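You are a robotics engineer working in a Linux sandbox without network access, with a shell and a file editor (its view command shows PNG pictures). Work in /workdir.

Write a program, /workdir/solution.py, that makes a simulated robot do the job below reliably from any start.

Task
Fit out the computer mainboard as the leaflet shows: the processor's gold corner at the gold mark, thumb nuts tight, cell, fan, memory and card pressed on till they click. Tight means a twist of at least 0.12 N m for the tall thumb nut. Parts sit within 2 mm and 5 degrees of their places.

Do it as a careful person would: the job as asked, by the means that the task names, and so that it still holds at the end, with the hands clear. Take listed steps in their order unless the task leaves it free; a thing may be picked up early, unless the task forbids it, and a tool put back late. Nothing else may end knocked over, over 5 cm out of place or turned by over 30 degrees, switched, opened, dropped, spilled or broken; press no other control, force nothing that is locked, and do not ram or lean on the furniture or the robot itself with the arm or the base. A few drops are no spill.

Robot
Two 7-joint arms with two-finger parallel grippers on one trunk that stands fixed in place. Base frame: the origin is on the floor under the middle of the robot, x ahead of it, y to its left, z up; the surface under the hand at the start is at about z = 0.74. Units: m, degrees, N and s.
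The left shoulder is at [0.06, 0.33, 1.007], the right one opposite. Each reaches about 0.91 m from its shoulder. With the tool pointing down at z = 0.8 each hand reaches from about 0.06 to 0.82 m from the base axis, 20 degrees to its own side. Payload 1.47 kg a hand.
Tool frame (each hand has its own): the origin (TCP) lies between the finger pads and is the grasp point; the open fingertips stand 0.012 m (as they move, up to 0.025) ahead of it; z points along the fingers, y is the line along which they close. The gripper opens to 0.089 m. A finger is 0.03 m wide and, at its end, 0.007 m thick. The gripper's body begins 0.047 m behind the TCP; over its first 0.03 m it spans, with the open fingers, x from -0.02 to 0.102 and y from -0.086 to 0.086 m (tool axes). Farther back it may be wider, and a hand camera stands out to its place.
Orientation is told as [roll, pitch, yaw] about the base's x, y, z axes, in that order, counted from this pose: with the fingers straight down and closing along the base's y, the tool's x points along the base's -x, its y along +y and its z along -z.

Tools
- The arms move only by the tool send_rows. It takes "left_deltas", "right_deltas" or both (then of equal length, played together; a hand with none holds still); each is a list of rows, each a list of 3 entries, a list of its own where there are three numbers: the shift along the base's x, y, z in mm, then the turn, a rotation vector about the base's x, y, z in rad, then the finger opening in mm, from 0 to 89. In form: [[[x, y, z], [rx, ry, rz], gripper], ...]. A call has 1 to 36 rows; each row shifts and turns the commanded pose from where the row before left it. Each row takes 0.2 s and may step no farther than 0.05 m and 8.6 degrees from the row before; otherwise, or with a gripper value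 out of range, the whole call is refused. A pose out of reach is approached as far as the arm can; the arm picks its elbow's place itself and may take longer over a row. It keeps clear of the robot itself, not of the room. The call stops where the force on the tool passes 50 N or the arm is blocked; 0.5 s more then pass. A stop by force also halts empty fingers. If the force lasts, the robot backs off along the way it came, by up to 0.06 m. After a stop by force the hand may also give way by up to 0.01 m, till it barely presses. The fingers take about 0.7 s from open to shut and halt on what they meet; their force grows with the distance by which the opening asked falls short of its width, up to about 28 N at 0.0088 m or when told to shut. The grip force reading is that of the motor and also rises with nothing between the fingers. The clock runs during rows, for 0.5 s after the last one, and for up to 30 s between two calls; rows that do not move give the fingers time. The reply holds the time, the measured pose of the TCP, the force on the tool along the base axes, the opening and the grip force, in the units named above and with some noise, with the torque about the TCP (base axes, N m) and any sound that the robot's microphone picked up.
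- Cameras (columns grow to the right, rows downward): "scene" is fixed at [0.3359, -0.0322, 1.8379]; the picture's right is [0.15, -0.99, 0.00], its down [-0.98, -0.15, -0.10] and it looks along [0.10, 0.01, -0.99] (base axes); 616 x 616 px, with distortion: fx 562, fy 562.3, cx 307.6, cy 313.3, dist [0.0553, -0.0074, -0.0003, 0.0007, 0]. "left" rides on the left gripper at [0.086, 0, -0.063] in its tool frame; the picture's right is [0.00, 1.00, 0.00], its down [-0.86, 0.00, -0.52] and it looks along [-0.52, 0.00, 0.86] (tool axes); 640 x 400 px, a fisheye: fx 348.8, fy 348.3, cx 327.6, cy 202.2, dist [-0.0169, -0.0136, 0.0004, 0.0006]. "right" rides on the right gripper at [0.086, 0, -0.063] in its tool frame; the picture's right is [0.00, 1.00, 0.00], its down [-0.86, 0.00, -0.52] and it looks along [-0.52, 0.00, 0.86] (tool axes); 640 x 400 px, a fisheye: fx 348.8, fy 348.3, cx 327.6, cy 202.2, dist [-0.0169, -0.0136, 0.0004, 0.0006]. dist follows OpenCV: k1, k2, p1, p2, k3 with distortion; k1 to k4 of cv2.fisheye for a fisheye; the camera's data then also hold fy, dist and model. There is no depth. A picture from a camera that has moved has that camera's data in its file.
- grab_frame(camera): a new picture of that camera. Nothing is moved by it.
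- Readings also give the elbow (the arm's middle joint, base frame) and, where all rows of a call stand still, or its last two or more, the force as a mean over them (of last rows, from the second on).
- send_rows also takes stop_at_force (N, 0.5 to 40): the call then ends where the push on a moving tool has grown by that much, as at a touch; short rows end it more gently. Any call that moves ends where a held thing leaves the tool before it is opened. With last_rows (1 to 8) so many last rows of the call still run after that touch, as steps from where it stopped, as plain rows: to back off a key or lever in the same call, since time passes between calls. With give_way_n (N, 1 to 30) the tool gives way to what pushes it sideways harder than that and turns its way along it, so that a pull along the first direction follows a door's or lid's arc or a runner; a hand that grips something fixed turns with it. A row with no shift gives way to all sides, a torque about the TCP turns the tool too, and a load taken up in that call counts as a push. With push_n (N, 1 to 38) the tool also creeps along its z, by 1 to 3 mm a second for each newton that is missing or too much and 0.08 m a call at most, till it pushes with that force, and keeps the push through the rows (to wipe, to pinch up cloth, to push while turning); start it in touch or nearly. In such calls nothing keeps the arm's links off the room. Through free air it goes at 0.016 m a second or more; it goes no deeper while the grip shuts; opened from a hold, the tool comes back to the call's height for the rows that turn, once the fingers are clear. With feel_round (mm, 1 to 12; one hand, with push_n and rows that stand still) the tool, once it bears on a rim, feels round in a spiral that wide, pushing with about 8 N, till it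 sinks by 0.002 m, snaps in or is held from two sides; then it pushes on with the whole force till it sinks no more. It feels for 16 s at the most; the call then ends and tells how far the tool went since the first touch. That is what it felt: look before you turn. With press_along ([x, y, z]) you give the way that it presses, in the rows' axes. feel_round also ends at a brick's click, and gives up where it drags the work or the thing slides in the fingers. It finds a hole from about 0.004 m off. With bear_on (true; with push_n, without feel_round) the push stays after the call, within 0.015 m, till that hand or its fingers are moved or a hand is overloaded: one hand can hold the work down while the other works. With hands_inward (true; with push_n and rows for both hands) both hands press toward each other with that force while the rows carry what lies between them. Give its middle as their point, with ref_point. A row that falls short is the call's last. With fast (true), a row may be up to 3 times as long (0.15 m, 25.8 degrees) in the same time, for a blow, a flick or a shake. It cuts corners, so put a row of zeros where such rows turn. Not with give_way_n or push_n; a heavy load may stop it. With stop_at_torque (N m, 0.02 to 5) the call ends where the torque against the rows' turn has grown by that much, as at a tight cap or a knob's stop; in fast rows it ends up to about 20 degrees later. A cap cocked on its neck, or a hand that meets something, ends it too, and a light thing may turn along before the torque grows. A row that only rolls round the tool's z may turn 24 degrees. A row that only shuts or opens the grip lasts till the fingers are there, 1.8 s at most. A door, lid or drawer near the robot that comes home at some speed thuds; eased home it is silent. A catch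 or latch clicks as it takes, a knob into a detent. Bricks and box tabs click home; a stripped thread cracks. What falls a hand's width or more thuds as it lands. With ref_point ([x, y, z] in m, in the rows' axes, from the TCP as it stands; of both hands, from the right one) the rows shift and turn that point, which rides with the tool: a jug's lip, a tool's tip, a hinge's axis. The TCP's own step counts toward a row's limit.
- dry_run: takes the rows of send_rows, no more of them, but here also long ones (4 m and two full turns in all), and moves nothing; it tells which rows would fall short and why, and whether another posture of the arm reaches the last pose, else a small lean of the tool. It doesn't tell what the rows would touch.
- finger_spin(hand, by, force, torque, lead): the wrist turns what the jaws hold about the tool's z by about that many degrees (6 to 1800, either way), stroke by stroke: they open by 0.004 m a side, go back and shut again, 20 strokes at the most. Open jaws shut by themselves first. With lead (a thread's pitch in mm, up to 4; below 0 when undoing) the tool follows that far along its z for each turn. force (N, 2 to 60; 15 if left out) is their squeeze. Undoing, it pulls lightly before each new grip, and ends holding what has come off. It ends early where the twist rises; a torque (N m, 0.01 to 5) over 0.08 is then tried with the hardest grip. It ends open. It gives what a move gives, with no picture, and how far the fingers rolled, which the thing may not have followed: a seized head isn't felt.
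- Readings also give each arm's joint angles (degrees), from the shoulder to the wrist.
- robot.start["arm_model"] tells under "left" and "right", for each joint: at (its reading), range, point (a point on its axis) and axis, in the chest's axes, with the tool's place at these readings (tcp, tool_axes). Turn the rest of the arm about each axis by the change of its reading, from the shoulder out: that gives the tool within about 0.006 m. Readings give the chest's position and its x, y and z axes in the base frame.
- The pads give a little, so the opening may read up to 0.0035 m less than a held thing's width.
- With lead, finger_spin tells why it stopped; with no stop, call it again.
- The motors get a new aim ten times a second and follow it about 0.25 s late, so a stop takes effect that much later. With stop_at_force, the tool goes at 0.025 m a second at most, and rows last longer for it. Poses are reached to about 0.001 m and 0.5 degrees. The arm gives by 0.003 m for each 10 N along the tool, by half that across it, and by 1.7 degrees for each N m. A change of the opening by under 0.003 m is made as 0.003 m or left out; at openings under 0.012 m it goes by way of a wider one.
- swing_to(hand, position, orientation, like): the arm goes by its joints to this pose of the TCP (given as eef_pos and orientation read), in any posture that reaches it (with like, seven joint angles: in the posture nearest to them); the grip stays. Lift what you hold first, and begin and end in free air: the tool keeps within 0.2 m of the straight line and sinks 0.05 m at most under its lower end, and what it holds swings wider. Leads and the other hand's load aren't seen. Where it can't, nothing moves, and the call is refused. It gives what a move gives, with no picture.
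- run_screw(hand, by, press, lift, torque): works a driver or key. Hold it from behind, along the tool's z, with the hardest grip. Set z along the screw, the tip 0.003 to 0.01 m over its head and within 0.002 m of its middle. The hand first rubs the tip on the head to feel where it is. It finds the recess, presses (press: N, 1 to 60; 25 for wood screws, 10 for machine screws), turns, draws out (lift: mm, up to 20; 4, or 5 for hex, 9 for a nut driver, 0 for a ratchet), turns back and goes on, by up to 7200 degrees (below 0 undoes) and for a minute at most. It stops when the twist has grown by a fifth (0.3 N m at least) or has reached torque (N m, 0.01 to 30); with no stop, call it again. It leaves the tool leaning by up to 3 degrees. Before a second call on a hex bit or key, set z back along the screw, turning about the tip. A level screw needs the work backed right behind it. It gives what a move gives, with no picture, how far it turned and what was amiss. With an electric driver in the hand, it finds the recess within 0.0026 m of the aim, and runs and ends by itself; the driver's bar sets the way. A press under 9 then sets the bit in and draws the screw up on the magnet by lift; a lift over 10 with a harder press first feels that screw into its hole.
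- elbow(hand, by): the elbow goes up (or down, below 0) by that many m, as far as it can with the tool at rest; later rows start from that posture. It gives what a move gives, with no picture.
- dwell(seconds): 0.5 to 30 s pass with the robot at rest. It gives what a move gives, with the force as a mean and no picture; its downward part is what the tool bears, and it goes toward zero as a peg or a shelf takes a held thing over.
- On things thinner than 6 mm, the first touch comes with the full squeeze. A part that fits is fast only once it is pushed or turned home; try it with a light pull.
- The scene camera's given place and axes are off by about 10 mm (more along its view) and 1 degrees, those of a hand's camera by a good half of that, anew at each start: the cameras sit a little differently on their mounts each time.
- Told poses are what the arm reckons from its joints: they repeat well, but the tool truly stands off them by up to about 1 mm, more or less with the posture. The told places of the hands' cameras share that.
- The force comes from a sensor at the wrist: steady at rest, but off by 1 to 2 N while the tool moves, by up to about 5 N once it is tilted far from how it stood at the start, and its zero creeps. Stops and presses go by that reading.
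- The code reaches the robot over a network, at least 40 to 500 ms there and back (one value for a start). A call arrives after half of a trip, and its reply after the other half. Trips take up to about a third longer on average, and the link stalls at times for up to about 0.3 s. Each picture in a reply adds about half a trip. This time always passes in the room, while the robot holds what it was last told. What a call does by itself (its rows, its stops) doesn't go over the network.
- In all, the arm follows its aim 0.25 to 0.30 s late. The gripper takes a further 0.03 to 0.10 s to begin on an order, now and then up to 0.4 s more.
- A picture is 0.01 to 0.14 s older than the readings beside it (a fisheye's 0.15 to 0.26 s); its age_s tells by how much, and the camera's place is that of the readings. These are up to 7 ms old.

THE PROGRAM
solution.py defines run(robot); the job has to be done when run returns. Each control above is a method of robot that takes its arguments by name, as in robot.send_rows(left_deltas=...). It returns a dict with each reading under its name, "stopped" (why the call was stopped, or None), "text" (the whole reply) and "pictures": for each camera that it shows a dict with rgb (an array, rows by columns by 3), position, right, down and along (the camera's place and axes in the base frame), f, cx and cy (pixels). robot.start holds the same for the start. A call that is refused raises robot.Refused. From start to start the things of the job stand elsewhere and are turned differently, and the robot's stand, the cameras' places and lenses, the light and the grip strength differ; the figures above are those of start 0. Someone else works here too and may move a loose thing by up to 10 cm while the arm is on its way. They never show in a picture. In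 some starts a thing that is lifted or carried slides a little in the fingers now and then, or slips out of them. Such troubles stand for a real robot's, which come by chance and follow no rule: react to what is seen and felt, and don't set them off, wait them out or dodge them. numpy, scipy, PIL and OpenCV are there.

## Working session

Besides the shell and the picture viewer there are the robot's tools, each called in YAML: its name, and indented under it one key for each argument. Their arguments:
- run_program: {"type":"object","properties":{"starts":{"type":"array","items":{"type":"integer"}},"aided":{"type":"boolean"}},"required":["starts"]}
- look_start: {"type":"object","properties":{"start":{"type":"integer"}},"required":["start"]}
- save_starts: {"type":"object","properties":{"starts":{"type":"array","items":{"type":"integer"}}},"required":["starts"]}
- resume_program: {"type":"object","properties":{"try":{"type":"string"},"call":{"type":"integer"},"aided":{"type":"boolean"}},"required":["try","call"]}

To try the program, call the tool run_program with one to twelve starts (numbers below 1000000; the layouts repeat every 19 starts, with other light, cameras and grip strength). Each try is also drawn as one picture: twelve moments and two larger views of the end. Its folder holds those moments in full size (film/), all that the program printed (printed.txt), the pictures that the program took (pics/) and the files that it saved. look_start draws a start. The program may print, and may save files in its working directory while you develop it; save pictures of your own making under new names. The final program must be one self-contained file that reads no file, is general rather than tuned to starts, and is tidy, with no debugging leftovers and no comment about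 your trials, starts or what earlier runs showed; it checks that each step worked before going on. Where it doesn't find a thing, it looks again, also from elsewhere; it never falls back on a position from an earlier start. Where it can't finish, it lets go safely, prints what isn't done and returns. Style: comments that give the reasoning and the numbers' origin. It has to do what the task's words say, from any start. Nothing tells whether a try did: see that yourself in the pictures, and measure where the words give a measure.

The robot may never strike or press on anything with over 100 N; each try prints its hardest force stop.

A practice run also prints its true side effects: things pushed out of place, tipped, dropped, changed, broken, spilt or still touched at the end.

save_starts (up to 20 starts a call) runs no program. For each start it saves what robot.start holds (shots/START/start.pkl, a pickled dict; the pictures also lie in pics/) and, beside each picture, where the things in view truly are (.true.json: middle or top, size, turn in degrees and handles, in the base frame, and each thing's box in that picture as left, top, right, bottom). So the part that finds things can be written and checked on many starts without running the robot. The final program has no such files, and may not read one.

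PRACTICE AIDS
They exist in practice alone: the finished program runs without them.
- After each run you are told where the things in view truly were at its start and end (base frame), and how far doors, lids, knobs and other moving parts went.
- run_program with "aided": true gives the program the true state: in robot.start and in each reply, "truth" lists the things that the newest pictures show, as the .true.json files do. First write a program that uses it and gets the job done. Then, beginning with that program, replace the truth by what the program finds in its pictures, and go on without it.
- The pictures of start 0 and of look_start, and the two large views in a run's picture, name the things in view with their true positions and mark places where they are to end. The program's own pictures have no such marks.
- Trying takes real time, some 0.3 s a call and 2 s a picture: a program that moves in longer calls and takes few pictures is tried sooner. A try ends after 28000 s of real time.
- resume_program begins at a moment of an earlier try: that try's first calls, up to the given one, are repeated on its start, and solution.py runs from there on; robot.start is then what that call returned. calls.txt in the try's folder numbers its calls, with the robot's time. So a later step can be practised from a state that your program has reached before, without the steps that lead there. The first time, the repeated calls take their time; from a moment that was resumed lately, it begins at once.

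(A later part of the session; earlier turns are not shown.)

```bash
cd /workdir; wc -l src/*; cat src/80_job.py
```

```text
   133 src/10_geometry.py
   320 src/20_vision.py
   137 src/30_models.py
   271 src/40_arm.py
    92 src/45_calibrate.py
   213 src/50_search.py
    91 src/60_grips.py
   236 src/70_plan.py
   642 src/80_job.py
  2135 total


# ---------------------------------------------------------------------------
# The job
# ---------------------------------------------------------------------------


class Seat:
    """Where the parts of a kind go on the board, and four heights of their foot there: clear of
    all that is in the way, low enough to have entered, where it is let go, and at home.
    A part that is pressed home while it is held gets at most this push (N)."""

    def __init__(self, places, clear, entered, release, home, push=0):
        self.places = [np.array(place, float) for place in places]
        self.clear, self.entered, self.release, self.home, self.push = clear, entered, release, home, push


# In the leaflet's order. The heights come from lowering each part till it touches. The fan clicks
# at about 19 N, a stick at 12 to 19 N and the card at 5 N; from 27 N on, they slide in the fingers.
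SEATS = {
    PROCESSOR: Seat([SOCKET], 8, 6.8, 3.1, 3.1),
    CELL: Seat([HOLDER], 8, 6, 2.2, 1),
    SPACER: Seat(STUDS, 28.5, 20, 4, 0),
    SINK: Seat([SOCKET], 24, 12, 7.4, 7.4),
    NUT: Seat(STUDS, 28.5, 22, 18.7, 13.7),
    FAN: Seat([SOCKET], 49, 44.5, 41, 41, push=30),
    STICK: Seat([(x, 21.4) for x in MEMORY_SLOTS], 15, 10.5, 1, 1, push=21),
    CARD: Seat([(-22, CARD_SLOT)], 12, 5, 0.7, 0.7, push=21),
}

# Big and plain things come first, so that they are blanked out when the small ones are sought.
SEARCH_ORDER = LEAFLET, PEG_MAT, CLIP_MAT, STICK, CARD, FAN, SINK, PROCESSOR, NUT, CELL, SPACER
# Small parts are first sought within this distance of the peg mat, on which they are laid out.
NEAR_PEG_MAT = {PROCESSOR: 120, NUT: 270, CELL: 110, SPACER: 280}
CONVINCING = 8  # the least evidence for a find

# Places for the hand cameras that together cover the table. The fingers hide a part of each
# picture, so when something is missing, the table is looked over again from shifted places.
SURVEY = np.array([(740, 60), (770, 400), (600, 360), (440, 420), (440, 270), (360, 120),
                   (750, -270), (600, -240), (470, -270), (440, -180), (360, -40)])
SURVEY_SHIFTS = np.array([(50, -70), (-60, 70), (0, 0)])
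OVER_THE_BOARD = (-25, 75), (-25, -75), (-100, 0)  # from its middle; they look behind all its tall parts
PERCHES = 4, 16, 24, 34, 46, 58, 72  # heights over the table at which a fallen part may come to rest

# Offsets (mm) at which a part is tried in turn; the seats take a part from about 0.7 mm off.
TRIALS = [(0, 0), (0, 0), (0, 0), *circle(0, 0, 0.9, 4), *circle(0, 0, 1.8, 6)]
ATTEMPTS = 16  # for each part

PITCH = 0.8  # mm a turn; the studs are M5


class Unfinished(Exception):
    """The job can't go on."""


class Job:
    def __init__(self, robot):
        self.scene = Scene()
        self.arms = left, right = Arm(robot, 'left'), Arm(robot, 'right')
        left.partner, right.partner = right, left
        self.free = {kind: list(seat.places) for kind, seat in SEATS.items()}  # the places not yet filled
        self.doubted = []  # finds that a closer look didn't bear out
        self.lost = []  # things to be looked for, each where it was last known to be
        self.upset = set()  # the kinds of which one may have toppled
        self.fumbles = 0  # grips that have failed in a row
        self.board_views = {}  # the board as it looked before the present kind of part was brought to it

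    # -- Getting about --------------------------------------------------------

    def room(self, arm, tools):
        """The least room round the hand and its load at each of these poses."""
        obstacles = np.concatenate([self.scene.solids(), arm.partner.solids_at(arm.partner.pose)])
        return gaps(arm.solids_at(np.asarray(tools)), obstacles).min((1, 2))

    def travel(self, arm, goal):
        """Goes up, swings across at the least height that leaves room all the way, and comes down."""
        ways = []
        for z in np.arange(min(arm.pose[2, 3], goal[2, 3], 1080), 1100, 20):
            start = arm.raised(arm.pose, z)
            first, last = arm.chain.solve([start, arm.raised(goal, z)])
            if np.isfinite(last).all():
                path = np.linspace(np.where(np.isnan(first), arm.joints, first), last, 30)
                ways.append((self.room(arm, arm.chain.forward(path)[0]).min(), start, path))
                if ways[-1][0] > 14:
                    break
        room, start, path = max(ways, key=lambda way: way[0], default=(0, None, None))
        if room > 3 and apart(start, arm.pose)[0] > 1:
            arm.move(start)
        # The robot refuses a swing that strays far from the straight line; a third of it doesn't.
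        if room <= 3 or not (arm.swing(path[-1]) or all(map(arm.swing, path[9::10]))):
            raise Setback(f'the {arm.name} arm has no free way')
        arm.move(goal)

    def park(self, arm):
        if apart(arm.pose, arm.parking)[0] > 10:
            self.travel(arm, arm.parking)

    def look_down(self, x, y, z=1000.0, arm=None):
        """A picture from over this place, or from as near as the arm on that side gets."""
        arm = arm or self.arms[bool(y < 0)]
        self.park(arm.partner)
        arm.jaws = 20.0  # at this opening the fingers hide the least
        # Nearer, the wrist would meet the trunk, and farther to the right, the forearm the wall.
        self.travel(arm, arm.raised(overhead(np.clip(x, 360, 780), np.clip(y, -300, 560), z), 0))
        return arm.look()

    def looks(self, places, z=1000.0, arm=None):
        """Pictures from over those of these places that can be got to, each under its place's number."""
        views = {}
        for number, place in enumerate(places):
            with contextlib.suppress(Setback):
                views[number] = self.look_down(*place, z, arm)
        return views

    # -- Calibrating ----------------------------------------------------------

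    def calibrate(self, arm):
        """Finds the board, and from it how the camera really sits on this hand."""
        side = 1 if arm.name == 'left' else -1
        for x, y in (560, 30 + 40 * side), (660, 30 + 40 * side), (620, 30 - 60 * side), (520, 30 + 160 * side):
            with contextlib.suppress(Setback):
                if self.calibrate_from(arm, self.look_down(x, y, 1080, arm)):
                    return
        raise Unfinished('the mainboard was not found')

    def calibrate_from(self, arm, overview):
        board = board_in(overview)
        if board is None:
            return False
        views, sightings = [overview], [(overview.tool, inv(overview.pose) @ board)]
        arm.camera.mount, board = hand_and_eye(sightings, levelled(board))
        self.scene.board = levelled(board)
        # Turning the tool tells where the camera sits, and shifting it tells how it is turned.
        for yaw, aside in (45, 35), (130, -35), (-130, 35), (-45, -35):
            out = board[:2, 3] + (-25, aside) - arm.chain.shoulder[:2]
            place = arm.chain.shoulder[:2] + out * min(1, 660 / norm(out))
            with contextlib.suppress(Setback):
                self.travel(arm, shift(*place, TABLE_Z + TRAY + 95) @ hand(np.degrees(np.arctan2(out[1], out[0])) + yaw))
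            view = arm.look()
            seen = board_near(view, board, 24)
            if seen is not None:
                views.append(view)
                sightings.append((view.tool, inv(view.pose) @ seen))
                arm.camera.mount, board = hand_and_eye(sightings, board)
        if len(views) < 4:
            return False
        # The pictures tell heights to only about 2 mm; a touch tells them far better.
        too_high = self.touch_table(arm, bare_spots(views, board)) - TABLE_Z
        board, agreement = polish(arm.camera, views, shift(z=too_high) @ levelled(board))
        if agreement > 0.6:
            arm.camera.balance = arm.camera.balance * colour_balance(views, board)
            arm.count_heights_from(too_high)
            self.scene.board = levelled(board)
        return agreement > 0.6

    def touch_table(self, arm, spots):
        """The table's height as this arm reads it."""
        for spot in spots[:30:6]:
            arm.jaws = 0.0
            touching = shift(*spot) @ hand(0) @ shift(z=-tip_z(0))
            self.travel(arm, shift(z=60) @ touching)
            if not arm.steer(shift(z=5) @ touching, pace=3, stop_at_force=5):
                arm.send(arm.still(12), push_n=4)
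            height = arm.pose[2, 3] - tip_z(0)
            arm.move(shift(z=60) @ touching)
            if abs(height - TABLE_Z) < 2.5:  # else something lies there; the cell is the thinnest, at 3.2 mm
                return height
        return TABLE_Z

    # -- Keeping track of things ----------------------------------------------

    def missing(self, kind):
        return (len(self.free[kind]) if kind in SEATS else 1) > len(self.scene.loose(kind))

    def note(self, thing):
        """Adds a find to the scene if it is convincing, and tells whether it is."""
        convincing = thing is not None and thing.evidence > CONVINCING
        if convincing:
            self.scene.things.append(self.scene.settle(thing) if thing.kind in SEATS else thing)
        return convincing

    def find(self, kind, views, areas):
        """Finds one more such thing on the table, in the first of these areas that has one."""
        known = self.scene.known() + [thing for thing in self.doubted if thing.kind is kind]
        rests = kind.fallen if kind in self.upset else kind.rests
        return any(self.note(search(kind, rests, views, self.scene.floor, known, *area)) for area in areas)

    def look_over_board(self):
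        return self.looks(self.scene.board[:2, 3] + OVER_THE_BOARD, arm=self.arms[0])

    def find_propped(self, kind, views, known, centre, radius):
        """Finds such a part at whatever height and slant it has come to rest."""
        return self.note(best_of(search(kind, kind.propped, views, level(TABLE_Z + height), known, centre, radius) for height in PERCHES))

    def find_on_board(self, kind):
        """Finds such a part on or beside the board, where it is told from the clutter by being new."""
        views = [view.since(self.board_views[number], TABLE_Z + TRAY)
                 for number, view in self.look_over_board().items() if number in self.board_views]
        known = [thing for thing in self.scene.known() + self.doubted if thing.kind is kind]
        return self.find_propped(kind, views, known, place_of(self.scene.board), 190)

    def survey(self, places):
        """Looks the table over from these places, and finds whatever is missing from the scene."""
        views = self.looks(places).values()
        board = place_of(self.scene.board)
        for kind in SEARCH_ORDER:
            areas = [(board + (190, 0, 0), 200)] if kind is LEAFLET else [(board, 700)]
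            if kind in NEAR_PEG_MAT:
                areas[:0] = [(place_of(mat.pose), NEAR_PEG_MAT[kind] + more)
                             for mat in self.scene.loose(PEG_MAT) for more in (0, 150)]
            while self.missing(kind) and self.find(kind, views, areas):
                pass

    def seek(self, thing):
        """Looks for a thing that is no longer where it was, and may have fallen or rolled away."""
        kind, place = thing.kind, thing.middle
        self.upset.add(kind)
        if self.missing(kind) and norm(place[:2] - self.scene.board[:2, 3]) < 170:
            self.find_on_board(kind)
        if self.missing(kind):
            views = self.looks(place[:2] + [(-20, 50), (-20, -50)], 980).values()
            if not self.find(kind, views, [(place, 60), (place, 150), (place, 260)]):
                known = [thing for thing in self.scene.known() + self.doubted if thing.kind in (kind, MAINBOARD)]
                self.find_propped(kind, views, known, place, 100)

    def close_ups(self, arm, tool):
        """Pictures from beside this grip and from over it, where the hand then stays."""
        self.park(arm.partner)
        hover = shift(z=HOVER) @ tool
        beside = (tool @ shift(*aside, -70) for aside in ((0, 45), (0, -45), (30, 0), (-30, 0)))
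        self.travel(arm, next((pose for pose in beside if arm.reaches(pose)[0] and self.room(arm, [pose])[0] > 10), hover))
        views = [arm.look()]
        arm.move(shift(z=max(0, arm.aim[2, 3] - hover[2, 3])) @ hover, hover)
        return views + [arm.look()]

    def examine(self, arm, thing, tool):
        """Looks closely at the thing that is to be taken with this grip, and returns it as it really lies."""
        kind, views = thing.kind, self.close_ups(arm, tool)
        self.scene.things.remove(thing)
        known, floor, rests = self.scene.known(), self.scene.floor, kind.fallen if thing.rest.flat else kind.rests
        # What lies awkwardly shows differently from each side, so the pictures of it are gathered.
        older = thing.views if thing.looks or thing.rest.flat else []
        if thing.rest.propped:
            alike_ones = [other for other in known if other.kind is kind]
            seen = search(kind, kind.propped, views, level(thing.foot[2]), alike_ones, thing.foot, CLOSE_BY, thing, older)
        else:
            seen = search(kind, rests, views, floor, known, thing.foot, CLOSE_BY, thing, older)
        lately = share([matches(view, kind.shape, inv(view.pose) @ seen.pose) for view in seen.views[:2]]) if seen else 0
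        if lately < 0.6:
            # Someone may have moved it, by 100 mm at the most.
            far = search(kind, rests, views, floor, known, thing.foot, 130)
            moved = far and far.share > max(0.55, lately) and not (seen and alike(far, seen))
            seen = far if moved else seen if lately > 0.8 * kind.share else None
        if not seen:
            self.doubted.append(thing)
            self.lost.append(thing)
            raise Setback(f'the {kind.name} is not where it was')
        seen.looks = thing.looks + 1
        self.scene.things.append(self.scene.settle(seen))
        return seen

    def sight_board(self, arm, view):
        """Brings the board's pose up to date from this picture."""
        bare = view.without(self.scene.fitted() + ([arm.held] if arm.load else []))
        board = levelled(self.scene.board)
        seen, agreement = refine(BOARD, [bare], board, [5, 5, 0.5, 0.1, 0.1, 3], (10, 6, 4, 3, 2))
        if agreement < 0.4:
            seen = board_near(bare, board, 110)
            if seen is None:
                raise Setback('the mainboard does not show where it was')
        self.scene.board = seen

    def sight_load(self, arm, own, foreign=None):
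        """Brings the held thing's pose in the hand up to date, from this hand's picture and perhaps
        one of the other's. Returns the thing's pose as that other arm reckons it, since the two
< truncated lines 287-349 >
... 3:
                return best
            for part in [best[0]] if best else parts:
                if nudge_for(self.scene, self.arms, part):
                    return part, None
            neighbours = [thing for thing in self.scene.things if self.free.get(thing.kind) and thing.kind is not kind
                          and any(gaps(thing.solids, part.solids).min() < 35 for part in parts)]
            best = best or self.easiest(neighbours, only_aside=True)
            if best:
                return best
        raise Unfinished(f'the {kind.name} lies where neither hand can take it' if parts else f'no {kind.name} was found')

    def nudge(self, thing):
        """Pushes the thing a little way, unless it has first to be looked at closely."""
        arm, arm.jaws, first, last = nudge_for(self.scene, self.arms, thing)
        if not thing.looks:
            self.examine(arm, thing, first)
            return
        self.park(arm.partner)
        self.travel(arm, shift(z=HOVER) @ first)
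        self.scene.things.remove(thing)
        self.scene.snags.append(first)
        self.lost.append(thing)
        self.fumbles = 0
        if not arm.steer(first, pace=2, stop_at_force=4):
            arm.steer(last, pace=1.5, stop_at_force=5)
        arm.move(shift(*2 * unit(place_of(first) - place_of(last))) @ arm.pose, shift(z=HOVER) @ arm.pose, pace=10)

    def pick_up(self, thing, plan):
        arm, grip, kind = plan.arm, plan.grip, thing.kind
        arm.jaws = grip.open
        seen = self.examine(arm, thing, plan.start @ grip.pose)
        part = Thing(kind, kind.aligned(seen.pose, plan.start))
        distance, angle = apart(part.pose, plan.start)
        obstacles = self.scene.solids(but=seen)
        free = np.isfinite(effort(arm, np.array([part.pose @ grip.pose]), gripper(grip.open, grip.width), obstacles)[0])
        if not free and distance < min(seen.looks, 3) and angle < 8 * min(seen.looks, 2):
            part.pose = plan.start  # in a tight place, the planned grip is as good as the picture
        elif not free or distance > 8 or angle > 15:
            self.fumbles += seen.looks > 2
            raise Setback(f'the {kind.name} lies otherwise than it seemed')
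        self.scene.things.remove(seen)
        tool = part.pose @ grip.pose
        blocked = arm.steer(shift(z=HOVER - 10) @ tool) or arm.steer(shift(z=8) @ tool, pace=3, stop_at_force=5)
        if not blocked and arm.steer(shift(z=-1.5 * grip.feel) @ tool, pace=0.6, stop_at_force=3):
            blocked = arm.pose[2, 3] > tool[2, 3] + 3
            arm.move(shift(z=0.5) @ arm.pose)
        # No part weighs more than 2 N, so one that holds the hand back is caught on something.
        if blocked or not arm.take_hold(part, grip) or arm.move(shift(z=20) @ arm.aim, pace=4, stop_at_force=10):
            arm.release(grip.open)
            arm.move(shift(z=HOVER) @ tool)
            self.scene.snags.append(tool)
            self.lost.append(seen)
            self.fumbles += 1
            raise Setback(f'the fingers did not get hold of the {kind.name}')
        self.fumbles = 0
        arm.move(shift(z=HOVER - 20) @ arm.aim)

    def hand_over(self, giver, hold, given, taken):
        kind, taker = giver.load.kind, giver.partner
        self.travel(giver, given @ inv(giver.load.pose))
        self.sight_load(giver, giver.look())
        taker.jaws = hold.open
        tool = kind.aligned(giver.held.pose, taken) @ hold.pose
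        self.travel(taker, tool @ shift(z=-80))
        taker.move(tool @ shift(z=-30))
        part = Thing(kind, kind.aligned(self.sight_load(giver, giver.look(), taker.look()), taken))
        tool = part.pose @ hold.pose
        taker.steer(tool @ shift(z=-20))
        if taker.steer(tool, pace=1.5, stop_at_force=5) or not taker.take_hold(part, hold):
            taker.set_jaws(hold.open)
            raise Setback(f'the {taker.name} hand did not get hold of the {kind.name}')
        giver.release(giver.grip.open)
        giver.move(giver.aim @ shift(z=-30), pace=10)
        self.sight_load(taker, taker.look(), giver.look())
        giver.move(giver.aim @ shift(z=-50))
        self.park(giver)

    def put_down(self, arm, goal):
        """Lays the held thing on the table at this pose."""
        self.park(arm.partner)
        self.travel(arm, shift(z=HOVER) @ goal @ inv(arm.load.pose))
        self.sight_load(arm, arm.look())
        tool = goal @ inv(arm.load.pose)
        if not arm.steer(shift(z=8) @ tool, pace=3, stop_at_force=5):
            arm.steer(shift(z=-4) @ tool, pace=0.7, stop_at_force=3)
        self.lost.append(arm.held)  # it may yet roll or topple
        arm.leave(arm.grip.open)

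    # -- Fitting a part -------------------------------------------------------

    def insert(self, arm, place):
        """Lowers the held part into its seat, given as a pose on the board, and lets go."""
        kind = arm.load.kind
        seat = SEATS[kind]

        def tool(height, offset=(0, 0)):
            return self.scene.board @ shift(*offset, height - place[2, 3]) @ place @ inv(arm.load.pose)

        def foot():
            return (inv(self.scene.board) @ arm.held.pose)[2, 3]

        def sight():
            view = arm.look()
            self.sight_board(arm, view)
            self.sight_load(arm, view)

        doubtful = kind is STICK  # it is so long that a degree of tilt, which one camera misses, jams it
        for trial, offset in enumerate(TRIALS):
            if doubtful:
                self.show_load(arm)
                if trial and self.room_for_hand(arm, tool(seat.release)) < -1.5:
                    raise Setback(f'the {kind.name} has slid too far in the fingers')
            if doubtful or not trial:
                self.travel(arm, tool(seat.clear + 25))
                sight()
            arm.move(tool(seat.clear + 12))
            arm.steer(tool(seat.clear + 7))
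            sight()
            if not arm.reaches(tool(seat.release))[0]:
                raise Setback(f'the {kind.name} sits in the fingers so that the arm falls short')
            arm.steer(tool(seat.clear + 3, offset))
            arm.steer(tool(seat.clear, offset))
            arm.steer(tool((seat.entered if seat.push else seat.release) - 1, offset), pace=0.7, stop_at_force=4)
            entered = foot() < seat.entered
            if entered and (not seat.push or arm.press(seat.push)):
                arm.leave(arm.grip.release)
                return
            arm.move(shift(z=seat.clear + 3 - foot()) @ arm.pose, pace=3)
            doubtful = entered or trial % 4 == 1
        raise Setback(f'the {kind.name} does not go in')

    def room_for_hand(self, arm, tool):
        return gaps(solids(tool, gripper(arm.opening)), self.scene.solids()).min()

    def press_cell(self, arm, home):
        """The fingers that hold the cell would land on its holder, so it is pressed with their tips."""
        ways = choices([arm], CELL, [self.scene.board @ home], FINGERTIPS, self.scene.solids(), snags=self.scene.snags)
        if not ways:
            return False
        (_, grip), (_, cell) = min(ways.items(), key=lambda way: way[1][0])
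        arm.jaws = 0.0
        self.travel(arm, shift(z=20) @ cell @ grip.pose)
        arm.steer(shift(z=4) @ cell @ grip.pose, pace=3, stop_at_force=5)
        clicked = arm.press(36)  # it clicks at about 20 N
        arm.move(shift(z=HOVER) @ cell @ grip.pose)
        if not clicked:
            self.scene.snags.append(cell @ grip.pose)
        return clicked

    def stroke_for(self, nut):
        """The arm and the tool's poses, 7.5 degrees apart and clockwise, for the best stroke at this nut."""
        best = np.inf, None, None, None
        turns = np.array([turn(z=-angle) for angle in np.arange(0, 360, 7.5)])
        for arm, grip in itertools.product(self.arms, (grip for grip in GRIPS[NUT] if grip.use == FIT)):
            tools = nut @ turns @ grip.pose
            cost = effort(arm, tools, gripper(grip.open, grip.width), self.scene.solids())
            for first, count in itertools.product(range(len(turns)), (29, 23, 17, 13, 9, 6)):
                run = (first + np.arange(count)) % len(turns)
                total = cost[run].max() + grip.cost + 60 / count + (arm.pose[2, 3] > 950)
                if total < best[0]:
                    best = total, arm, grip, tools[run]
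        if best[1] is None:
            raise Unfinished('neither hand can turn the thumb nut')
        return best[1:]

    def tighten(self, home):
        """Runs the nut down its stud and tightens it. The fingers stay at the height of its home."""
        arm, grip, tools = self.stroke_for(self.scene.board @ home)
        self.park(arm.partner)
        arm.jaws = grip.open
        before = self.scene.board
        self.travel(arm, shift(z=30) @ tools[0])
        self.sight_board(arm, arm.look())
        tools = self.scene.board @ inv(before) @ tools
        arm.steer(shift(z=19) @ tools[0])
        try:
            return not arm.steer(tools[0], pace=1.5, stop_at_force=5) and self.run_down(arm, grip, tools)
        finally:
            arm.release(grip.open)
            arm.move(shift(z=HOVER) @ arm.pose)

    def run_down(self, arm, grip, tools):
        """Turns the nut stroke by stroke, and tells whether the twist has stopped three in a row."""
        upright = tools[0, 2, 2] < -0.999
        turned, stops = 0.0, 0
        while turned < 9 * 360:  # its 5 mm take a little over 6 turns
            arm.set_jaws(grip.shut)
            if abs(arm.opening - grip.width) > 3.5:
                return False
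            # The twist is asked with a margin, and slowly, as the arm follows its stop 0.25 s late.
            pace = 3 if stops else 7.5 if not upright else 22.5 if turned < 5 * 360 else 15
            angle = min(7.5 * (len(tools) - 1), 35 * pace)
            start, axis = arm.pose, arm.aim if upright else arm.aim @ inv(grip.pose) @ shift(z=40)
            sinking = angle / 360 * PITCH
            stopped = arm.orbit(axis, -angle, -sinking, int(np.ceil(angle / pace)), stop_at_torque=0.2 if stops else 0.1)
            stops = stops + 1 if stopped else 0
            if stops == 3:
                return True
            if stopped:
                angle = (yaw_of(start) - yaw_of(arm.pose) + 20) % 360 - 20
            turned += angle
            arm.set_jaws(grip.open)
            arm.orbit(arm.aim if upright else axis, angle, sinking, int(np.ceil(abs(angle) / (22.5 if upright else 7.5) + 1e-3)))
            if stopped or apart(arm.pose, tools[0])[0] > 1.2:
                arm.steer(tools[0])
        return False

    def shows_at_home(self, arm, kind, home):
        """Whether the part shows at home, from where the hand is or else from above."""
        x, y, _ = place_of(self.scene.board @ home)
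        for look in arm.look, lambda: self.look_down(x - 30, y, 960, arm):
            with contextlib.suppress(Setback):
                view = look()
                self.sight_board(arm, view)
                wanted = self.scene.board @ home
                pose, agreement = refine(kind.shape, [view], wanted, [1.5, 1.5, 1, 1, 1, 2])
                distance, angle = apart(kind.aligned(pose, wanted), wanted)
                # A part that rides on a rim of its seat also fits fairly well, but better when tilted.
                riding = max(refine(kind.shape, [view], wanted @ turn(z=side) @ shift(1.5, 0, 1.2) @ turn(y=-4) @ turn(z=-side),
                                    [1.5, 1.5, 1, 4, 4, 2])[1] for side in ALL_ROUND) if kind in (PROCESSOR, CELL) else 0
                if agreement > max(0.4, riding - 0.05) and distance < 2 and angle < 5:
                    return True
        return False

    def secure(self, arm, kind, home):
        """Does what is left to do to a part that has been let go in its seat, and tells whether it
        is fast there. A click or the twist tells that; otherwise a picture has to."""
        for _ in range(3):
            with contextlib.suppress(Setback):
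                if SEATS[kind].push or kind is CELL and self.press_cell(arm, home) or kind is NUT and self.tighten(home):
                    return True
        return self.shows_at_home(arm, kind, home)

    def attempt(self, kind):
        """Fits one more part of this kind and says so, or, if none lies well for that, shifts one."""
        thing, plan = self.choose(kind)
        if not plan:
            self.nudge(thing)
            return False
        self.pick_up(thing, plan)
        arm, place = plan.arm, inv(self.scene.board) @ plan.goal
        if plan.handover:
            self.hand_over(arm, *plan.handover)
            arm = arm.partner
        if not plan.final:
            self.put_down(arm, plan.goal)
            return False
        self.insert(arm, place)
        home = shift(z=SEATS[kind].home - place[2, 3]) @ place
        if not self.secure(arm, kind, home):
            self.lost.append(Thing(kind, self.scene.board @ home))
            raise Setback(f'the {kind.name} has not stayed in its place')
        self.scene.mounted.append((kind, home))
        self.free[kind] = [free for free in self.free[kind] if norm(free - place[:2, 3]) > 3]
        return True

    def free_hands(self):
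        """Draws the hands apart, and lays down what they hold."""
        if apart(*(arm.pose for arm in self.arms))[0] < 150:
            for arm in sorted(self.arms, key=lambda arm: bool(arm.load)):
                arm.move(arm.pose @ shift(z=-60), pace=15)
        for arm in self.arms:
            if arm.load:
                self.put_down(arm, resting_place(self.scene, arm))

    def fit(self, kind):
        """Fits one more part of this kind, whatever goes wrong on the way."""
        for _ in range(ATTEMPTS):
            try:
                self.free_hands()
                while self.lost:
                    self.seek(self.lost.pop())
                if self.attempt(kind):
                    return
            except Setback as setback:
                print(f'{setback}; trying again')
                if isinstance(setback, Slipped):
                    self.lost.append(setback.thing)
        raise Unfinished(f'the {kind.name} could not be fitted')

    def work(self):
        for arm in reversed(self.arms):
            self.calibrate(arm)
        self.survey(SURVEY)
        for kind in SEATS:
            self.board_views = self.look_over_board()
            while self.free[kind]:
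                self.fit(kind)

    def withdraw(self):
        for arm in 2 * self.arms:  # twice, as one arm may bar the other's way
            with contextlib.suppress(Setback):
                self.free_hands()
                self.park(arm)


def run(robot):
    job = Job(robot)
    try:
        job.work()
    except Unfinished as reason:
        undone = ', '.join(f'{len(free)} x {kind.name}' for kind, free in job.free.items() if free)
        print(f'Stopped, as {reason}. Not done: {undone}')
    job.withdraw()
```

```bash
cd /workdir; cat src/60_grips.py
```

```text
# ---------------------------------------------------------------------------
# Ways to hold the parts
# ---------------------------------------------------------------------------


def gripper(opening, width=None):
    """The hand as boxes in the tool's frame, for all openings between these two."""
    width = opening if width is None else width
    tip, inner, outer = max(tip_z(opening), tip_z(width)), width / 2, opening / 2
    finger = [box(-16, 16, inner, outer + 7, tip - 6, tip), box(-16, 16, inner, outer + 14, tip - 48, tip - 6),
              box(-20, 20, inner, outer + 45, -65, -25)]
    body = [box(-20, 20, -52, 52, -65, -47), box(-38, 38, -52, 52, -130, -65), box(30, 106, -22, 22, -130, -47),
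            box(-45, 45, -45, 45, -290, -130)]
    return finger + [opposite(b) for b in finger] + body


# What a grip is good for: fitting the part, offering it to the other hand, or only shifting it.
# A makeshift holds less of the part, and is for getting it out of a tight place.
FIT, OFFER, SHIFT, MAKESHIFT = range(4)


class Grip:
    """The tool's pose in a part's frame. The jaws come in open by the play beyond the part's
    width. With feel, the fingertips go down till they touch, as there is little to take."""

    def __init__(self, pose, width, play, use, cost, feel):
        self.pose, self.width, self.play, self.use, self.cost, self.feel = pose, width, play, use, cost, feel
        self.open, self.release = width + play, width + min(play, 7)
        self.shut = max(width - 10, 0)  # 8.8 mm short of the width gives the full force


def pinches(frame, yaws, leans, width, rise, play=12, use=FIT, cost=0.0, feel=False):
    """Grips from above the frame, with the lowest corner of the pads at the height of its origin.
    Leaning lengthens the arm's reach, but the pads then overlap the part, which rises above their
    corner, only in a wedge. That wedge's centre is put over the origin."""
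    for yaw, lean in itertools.product(yaws, leans):
        ahead = np.clip(rise / 3 / np.tan(np.radians(lean + 1e-3)), 4, 15)
        before, after = frame @ turn(z=yaw), shift(x=-ahead) @ hand(0, lean) @ shift(15, 0, -tip_z(width))
        yield Grip(before @ after, width, play, use, cost + lean / 6, feel)
        for aside in (0,) if lean else (0, -7, 7, -12, 12):
            pose = before @ shift(aside, 0, min(0.3 * rise, 2.5)) @ after
            yield Grip(pose, width, min(play, 6), MAKESHIFT, cost + lean / 6 + abs(aside) / 9, feel)


LEANS = 0, 8, 16, 24, 32, 40
ALONG_X, ALONG_Y, ALL_ROUND = (0, 180), (90, 270), (0, 90, 180, 270)
ON_SIDE, OTHER_SIDE, CARD_FACE, CARD_BACK = turn(y=-90), turn(y=90), turn(x=-90), turn(x=90)
GRIPS = {
    # By its lid, with the fingertips on the green rim, so that they stay clear of the socket.
    # Where its edges stand free, it can be taken by them, from either side.
    PROCESSOR: [*pinches(shift(z=1.7), ALL_ROUND, (0, 4, 8, 16), 30.2, 2.7, play=4, feel=True),
                *pinches(shift(z=-2.5), ALL_ROUND, LEANS[:2], 37.5, 6, use=SHIFT),
                *pinches(over(3.3), ALL_ROUND, LEANS[:2], 37.5, 6, use=OFFER)],
    # The cell shoots out of the fingers unless they reach down to its foot. Two hands can hold its
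    # rim at once if one of them uses only a corner of its pads. A leaning cell is taken across.
    CELL: [*pinches(shift(z=0.7), [0], LEANS[:2], 20, 2.7, feel=True), *pinches(shift(z=0.3), [0], LEANS[2:5], 20, 2.7, use=SHIFT, feel=True),
           *pinches(shift(3, 0, -2.5), [0], LEANS[4:], 20, 2.7, use=SHIFT), *pinches(over(2.7), [0], LEANS[:1], 20, 2.7, use=OFFER),
           *(grip for slant in range(30, 91, 15) for grip in pinches(shift(z=1.6) @ turn(y=-slant) @ shift(z=-3.5), ALONG_X, [0], 20, 5, use=SHIFT))],
    # A toppled spacer is offered at the very edge of the pads, which leaves its other end free.
    SPACER: [*pinches(shift(z=5), [0], LEANS, 12, 7), *pinches(shift(z=8), [0], LEANS[:2], 12, 4, play=6, cost=4),
             *(grip for grip in pinches(shift(z=-10.5) @ ON_SIDE @ shift(z=-4), ALONG_X, LEANS[:1], 12, 10, 10, OFFER) if grip.use == OFFER),
             *pinches(shift(z=6) @ ON_SIDE @ shift(z=-4), ALL_ROUND, LEANS, 12, 10, 10, SHIFT)],
    SINK: [*pinches(shift(z=16), (0, 90), LEANS[:4], 55.5, 17, play=14)],
    # The knob is taken above the heat sink's pins. A lying nut is taken by its shaft, or failing
    # that by its knob or end to end, to be laid down at a better place.
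    NUT: [*pinches(shift(z=35.5), [0], LEANS[:4], 17.7, 9.5, play=8.5),
          *pinches(shift(z=10) @ ON_SIDE @ shift(z=-3.8), ALONG_X, LEANS, 9.8, 8.7, 16, OFFER, feel=True),
          *pinches(shift(z=16) @ ON_SIDE @ shift(z=-3.8), ALONG_X, LEANS, 9.8, 8.7, 12, OFFER, 1, feel=True),
          *pinches(over(18), [0], LEANS[:4], 9.8, 18, 16, OFFER),
          *pinches(shift(z=39) @ ON_SIDE @ shift(z=-4), ALONG_X, LEANS, 17.7, 12, 12, SHIFT),
          *pinches(shift(z=22.5) @ ON_SIDE @ shift(z=-2.5), ALONG_Y, LEANS, 45, 7, 14, SHIFT)],
    FAN: [*pinches(shift(z=3), [0], LEANS[:4], 55.8, 12, play=16),
          *(grip for frame in (over(12), shift(z=7.5) @ ON_SIDE @ shift(z=6)) for grip in pinches(frame, ALONG_X, LEANS[:3], 55.8, 12, 16, OFFER))],
    # Only the thin ends of the fingers fit between two sticks on the board. A stick that lies
    # flat is taken by its edges, near an end so as to leave its middle to the other hand.
    STICK: [*pinches(shift(z=25), ALONG_Y, range(0, 33, 4), 6.8, 8.5, play=14),
            *pinches(shift(z=28), ALONG_Y, range(0, 33, 4), 6.8, 5.5, play=14, cost=0.5),
            *(grip for side in (ON_SIDE, OTHER_SIDE) for y, use in ((-42, OFFER), (42, OFFER), (0, SHIFT))
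              for grip in pinches(shift(0, y, 16.75) @ side @ shift(z=-2.4), ALONG_Y, LEANS[:3], 33.5, 5.8, 12, use, feel=True))],
    # The card is fitted by its cooler and picked up by its port or, face down, by its edges.
    CARD: [*pinches(shift(8.3, 3.85, 35), ALONG_X, LEANS[:3], 9.3, 13, play=16),
           *pinches(shift(-47.6, 2.8, 30.6) @ CARD_FACE, ALONG_Y, LEANS[:4], 19.4, 11, 12, OFFER),
           *pinches(shift(-39, 4, 30.6) @ CARD_FACE, ALONG_X, LEANS[:1], 17.1, 9, 12, OFFER, 2),
           *pinches(shift(8.3, 3, 34.2) @ CARD_FACE, ALONG_X, LEANS[:4], 27.9, 5.5, 12, SHIFT),
           *pinches(shift(8.3, 3.2, 34.2) @ CARD_FACE, ALONG_Y, LEANS[:4], 35.8, 5.3, 10, SHIFT),
           *pinches(shift(-38, 4.5, 26.2) @ CARD_BACK, ALONG_X, LEANS[:1], 52.4, 5, 14, OFFER)],
}
# The shut fingers, set on top of the cell.
FINGERTIPS = [grip for grip in pinches(shift(z=3.2), [0], LEANS[:3], 0, 0.1, play=0) if grip.use == FIT]
```

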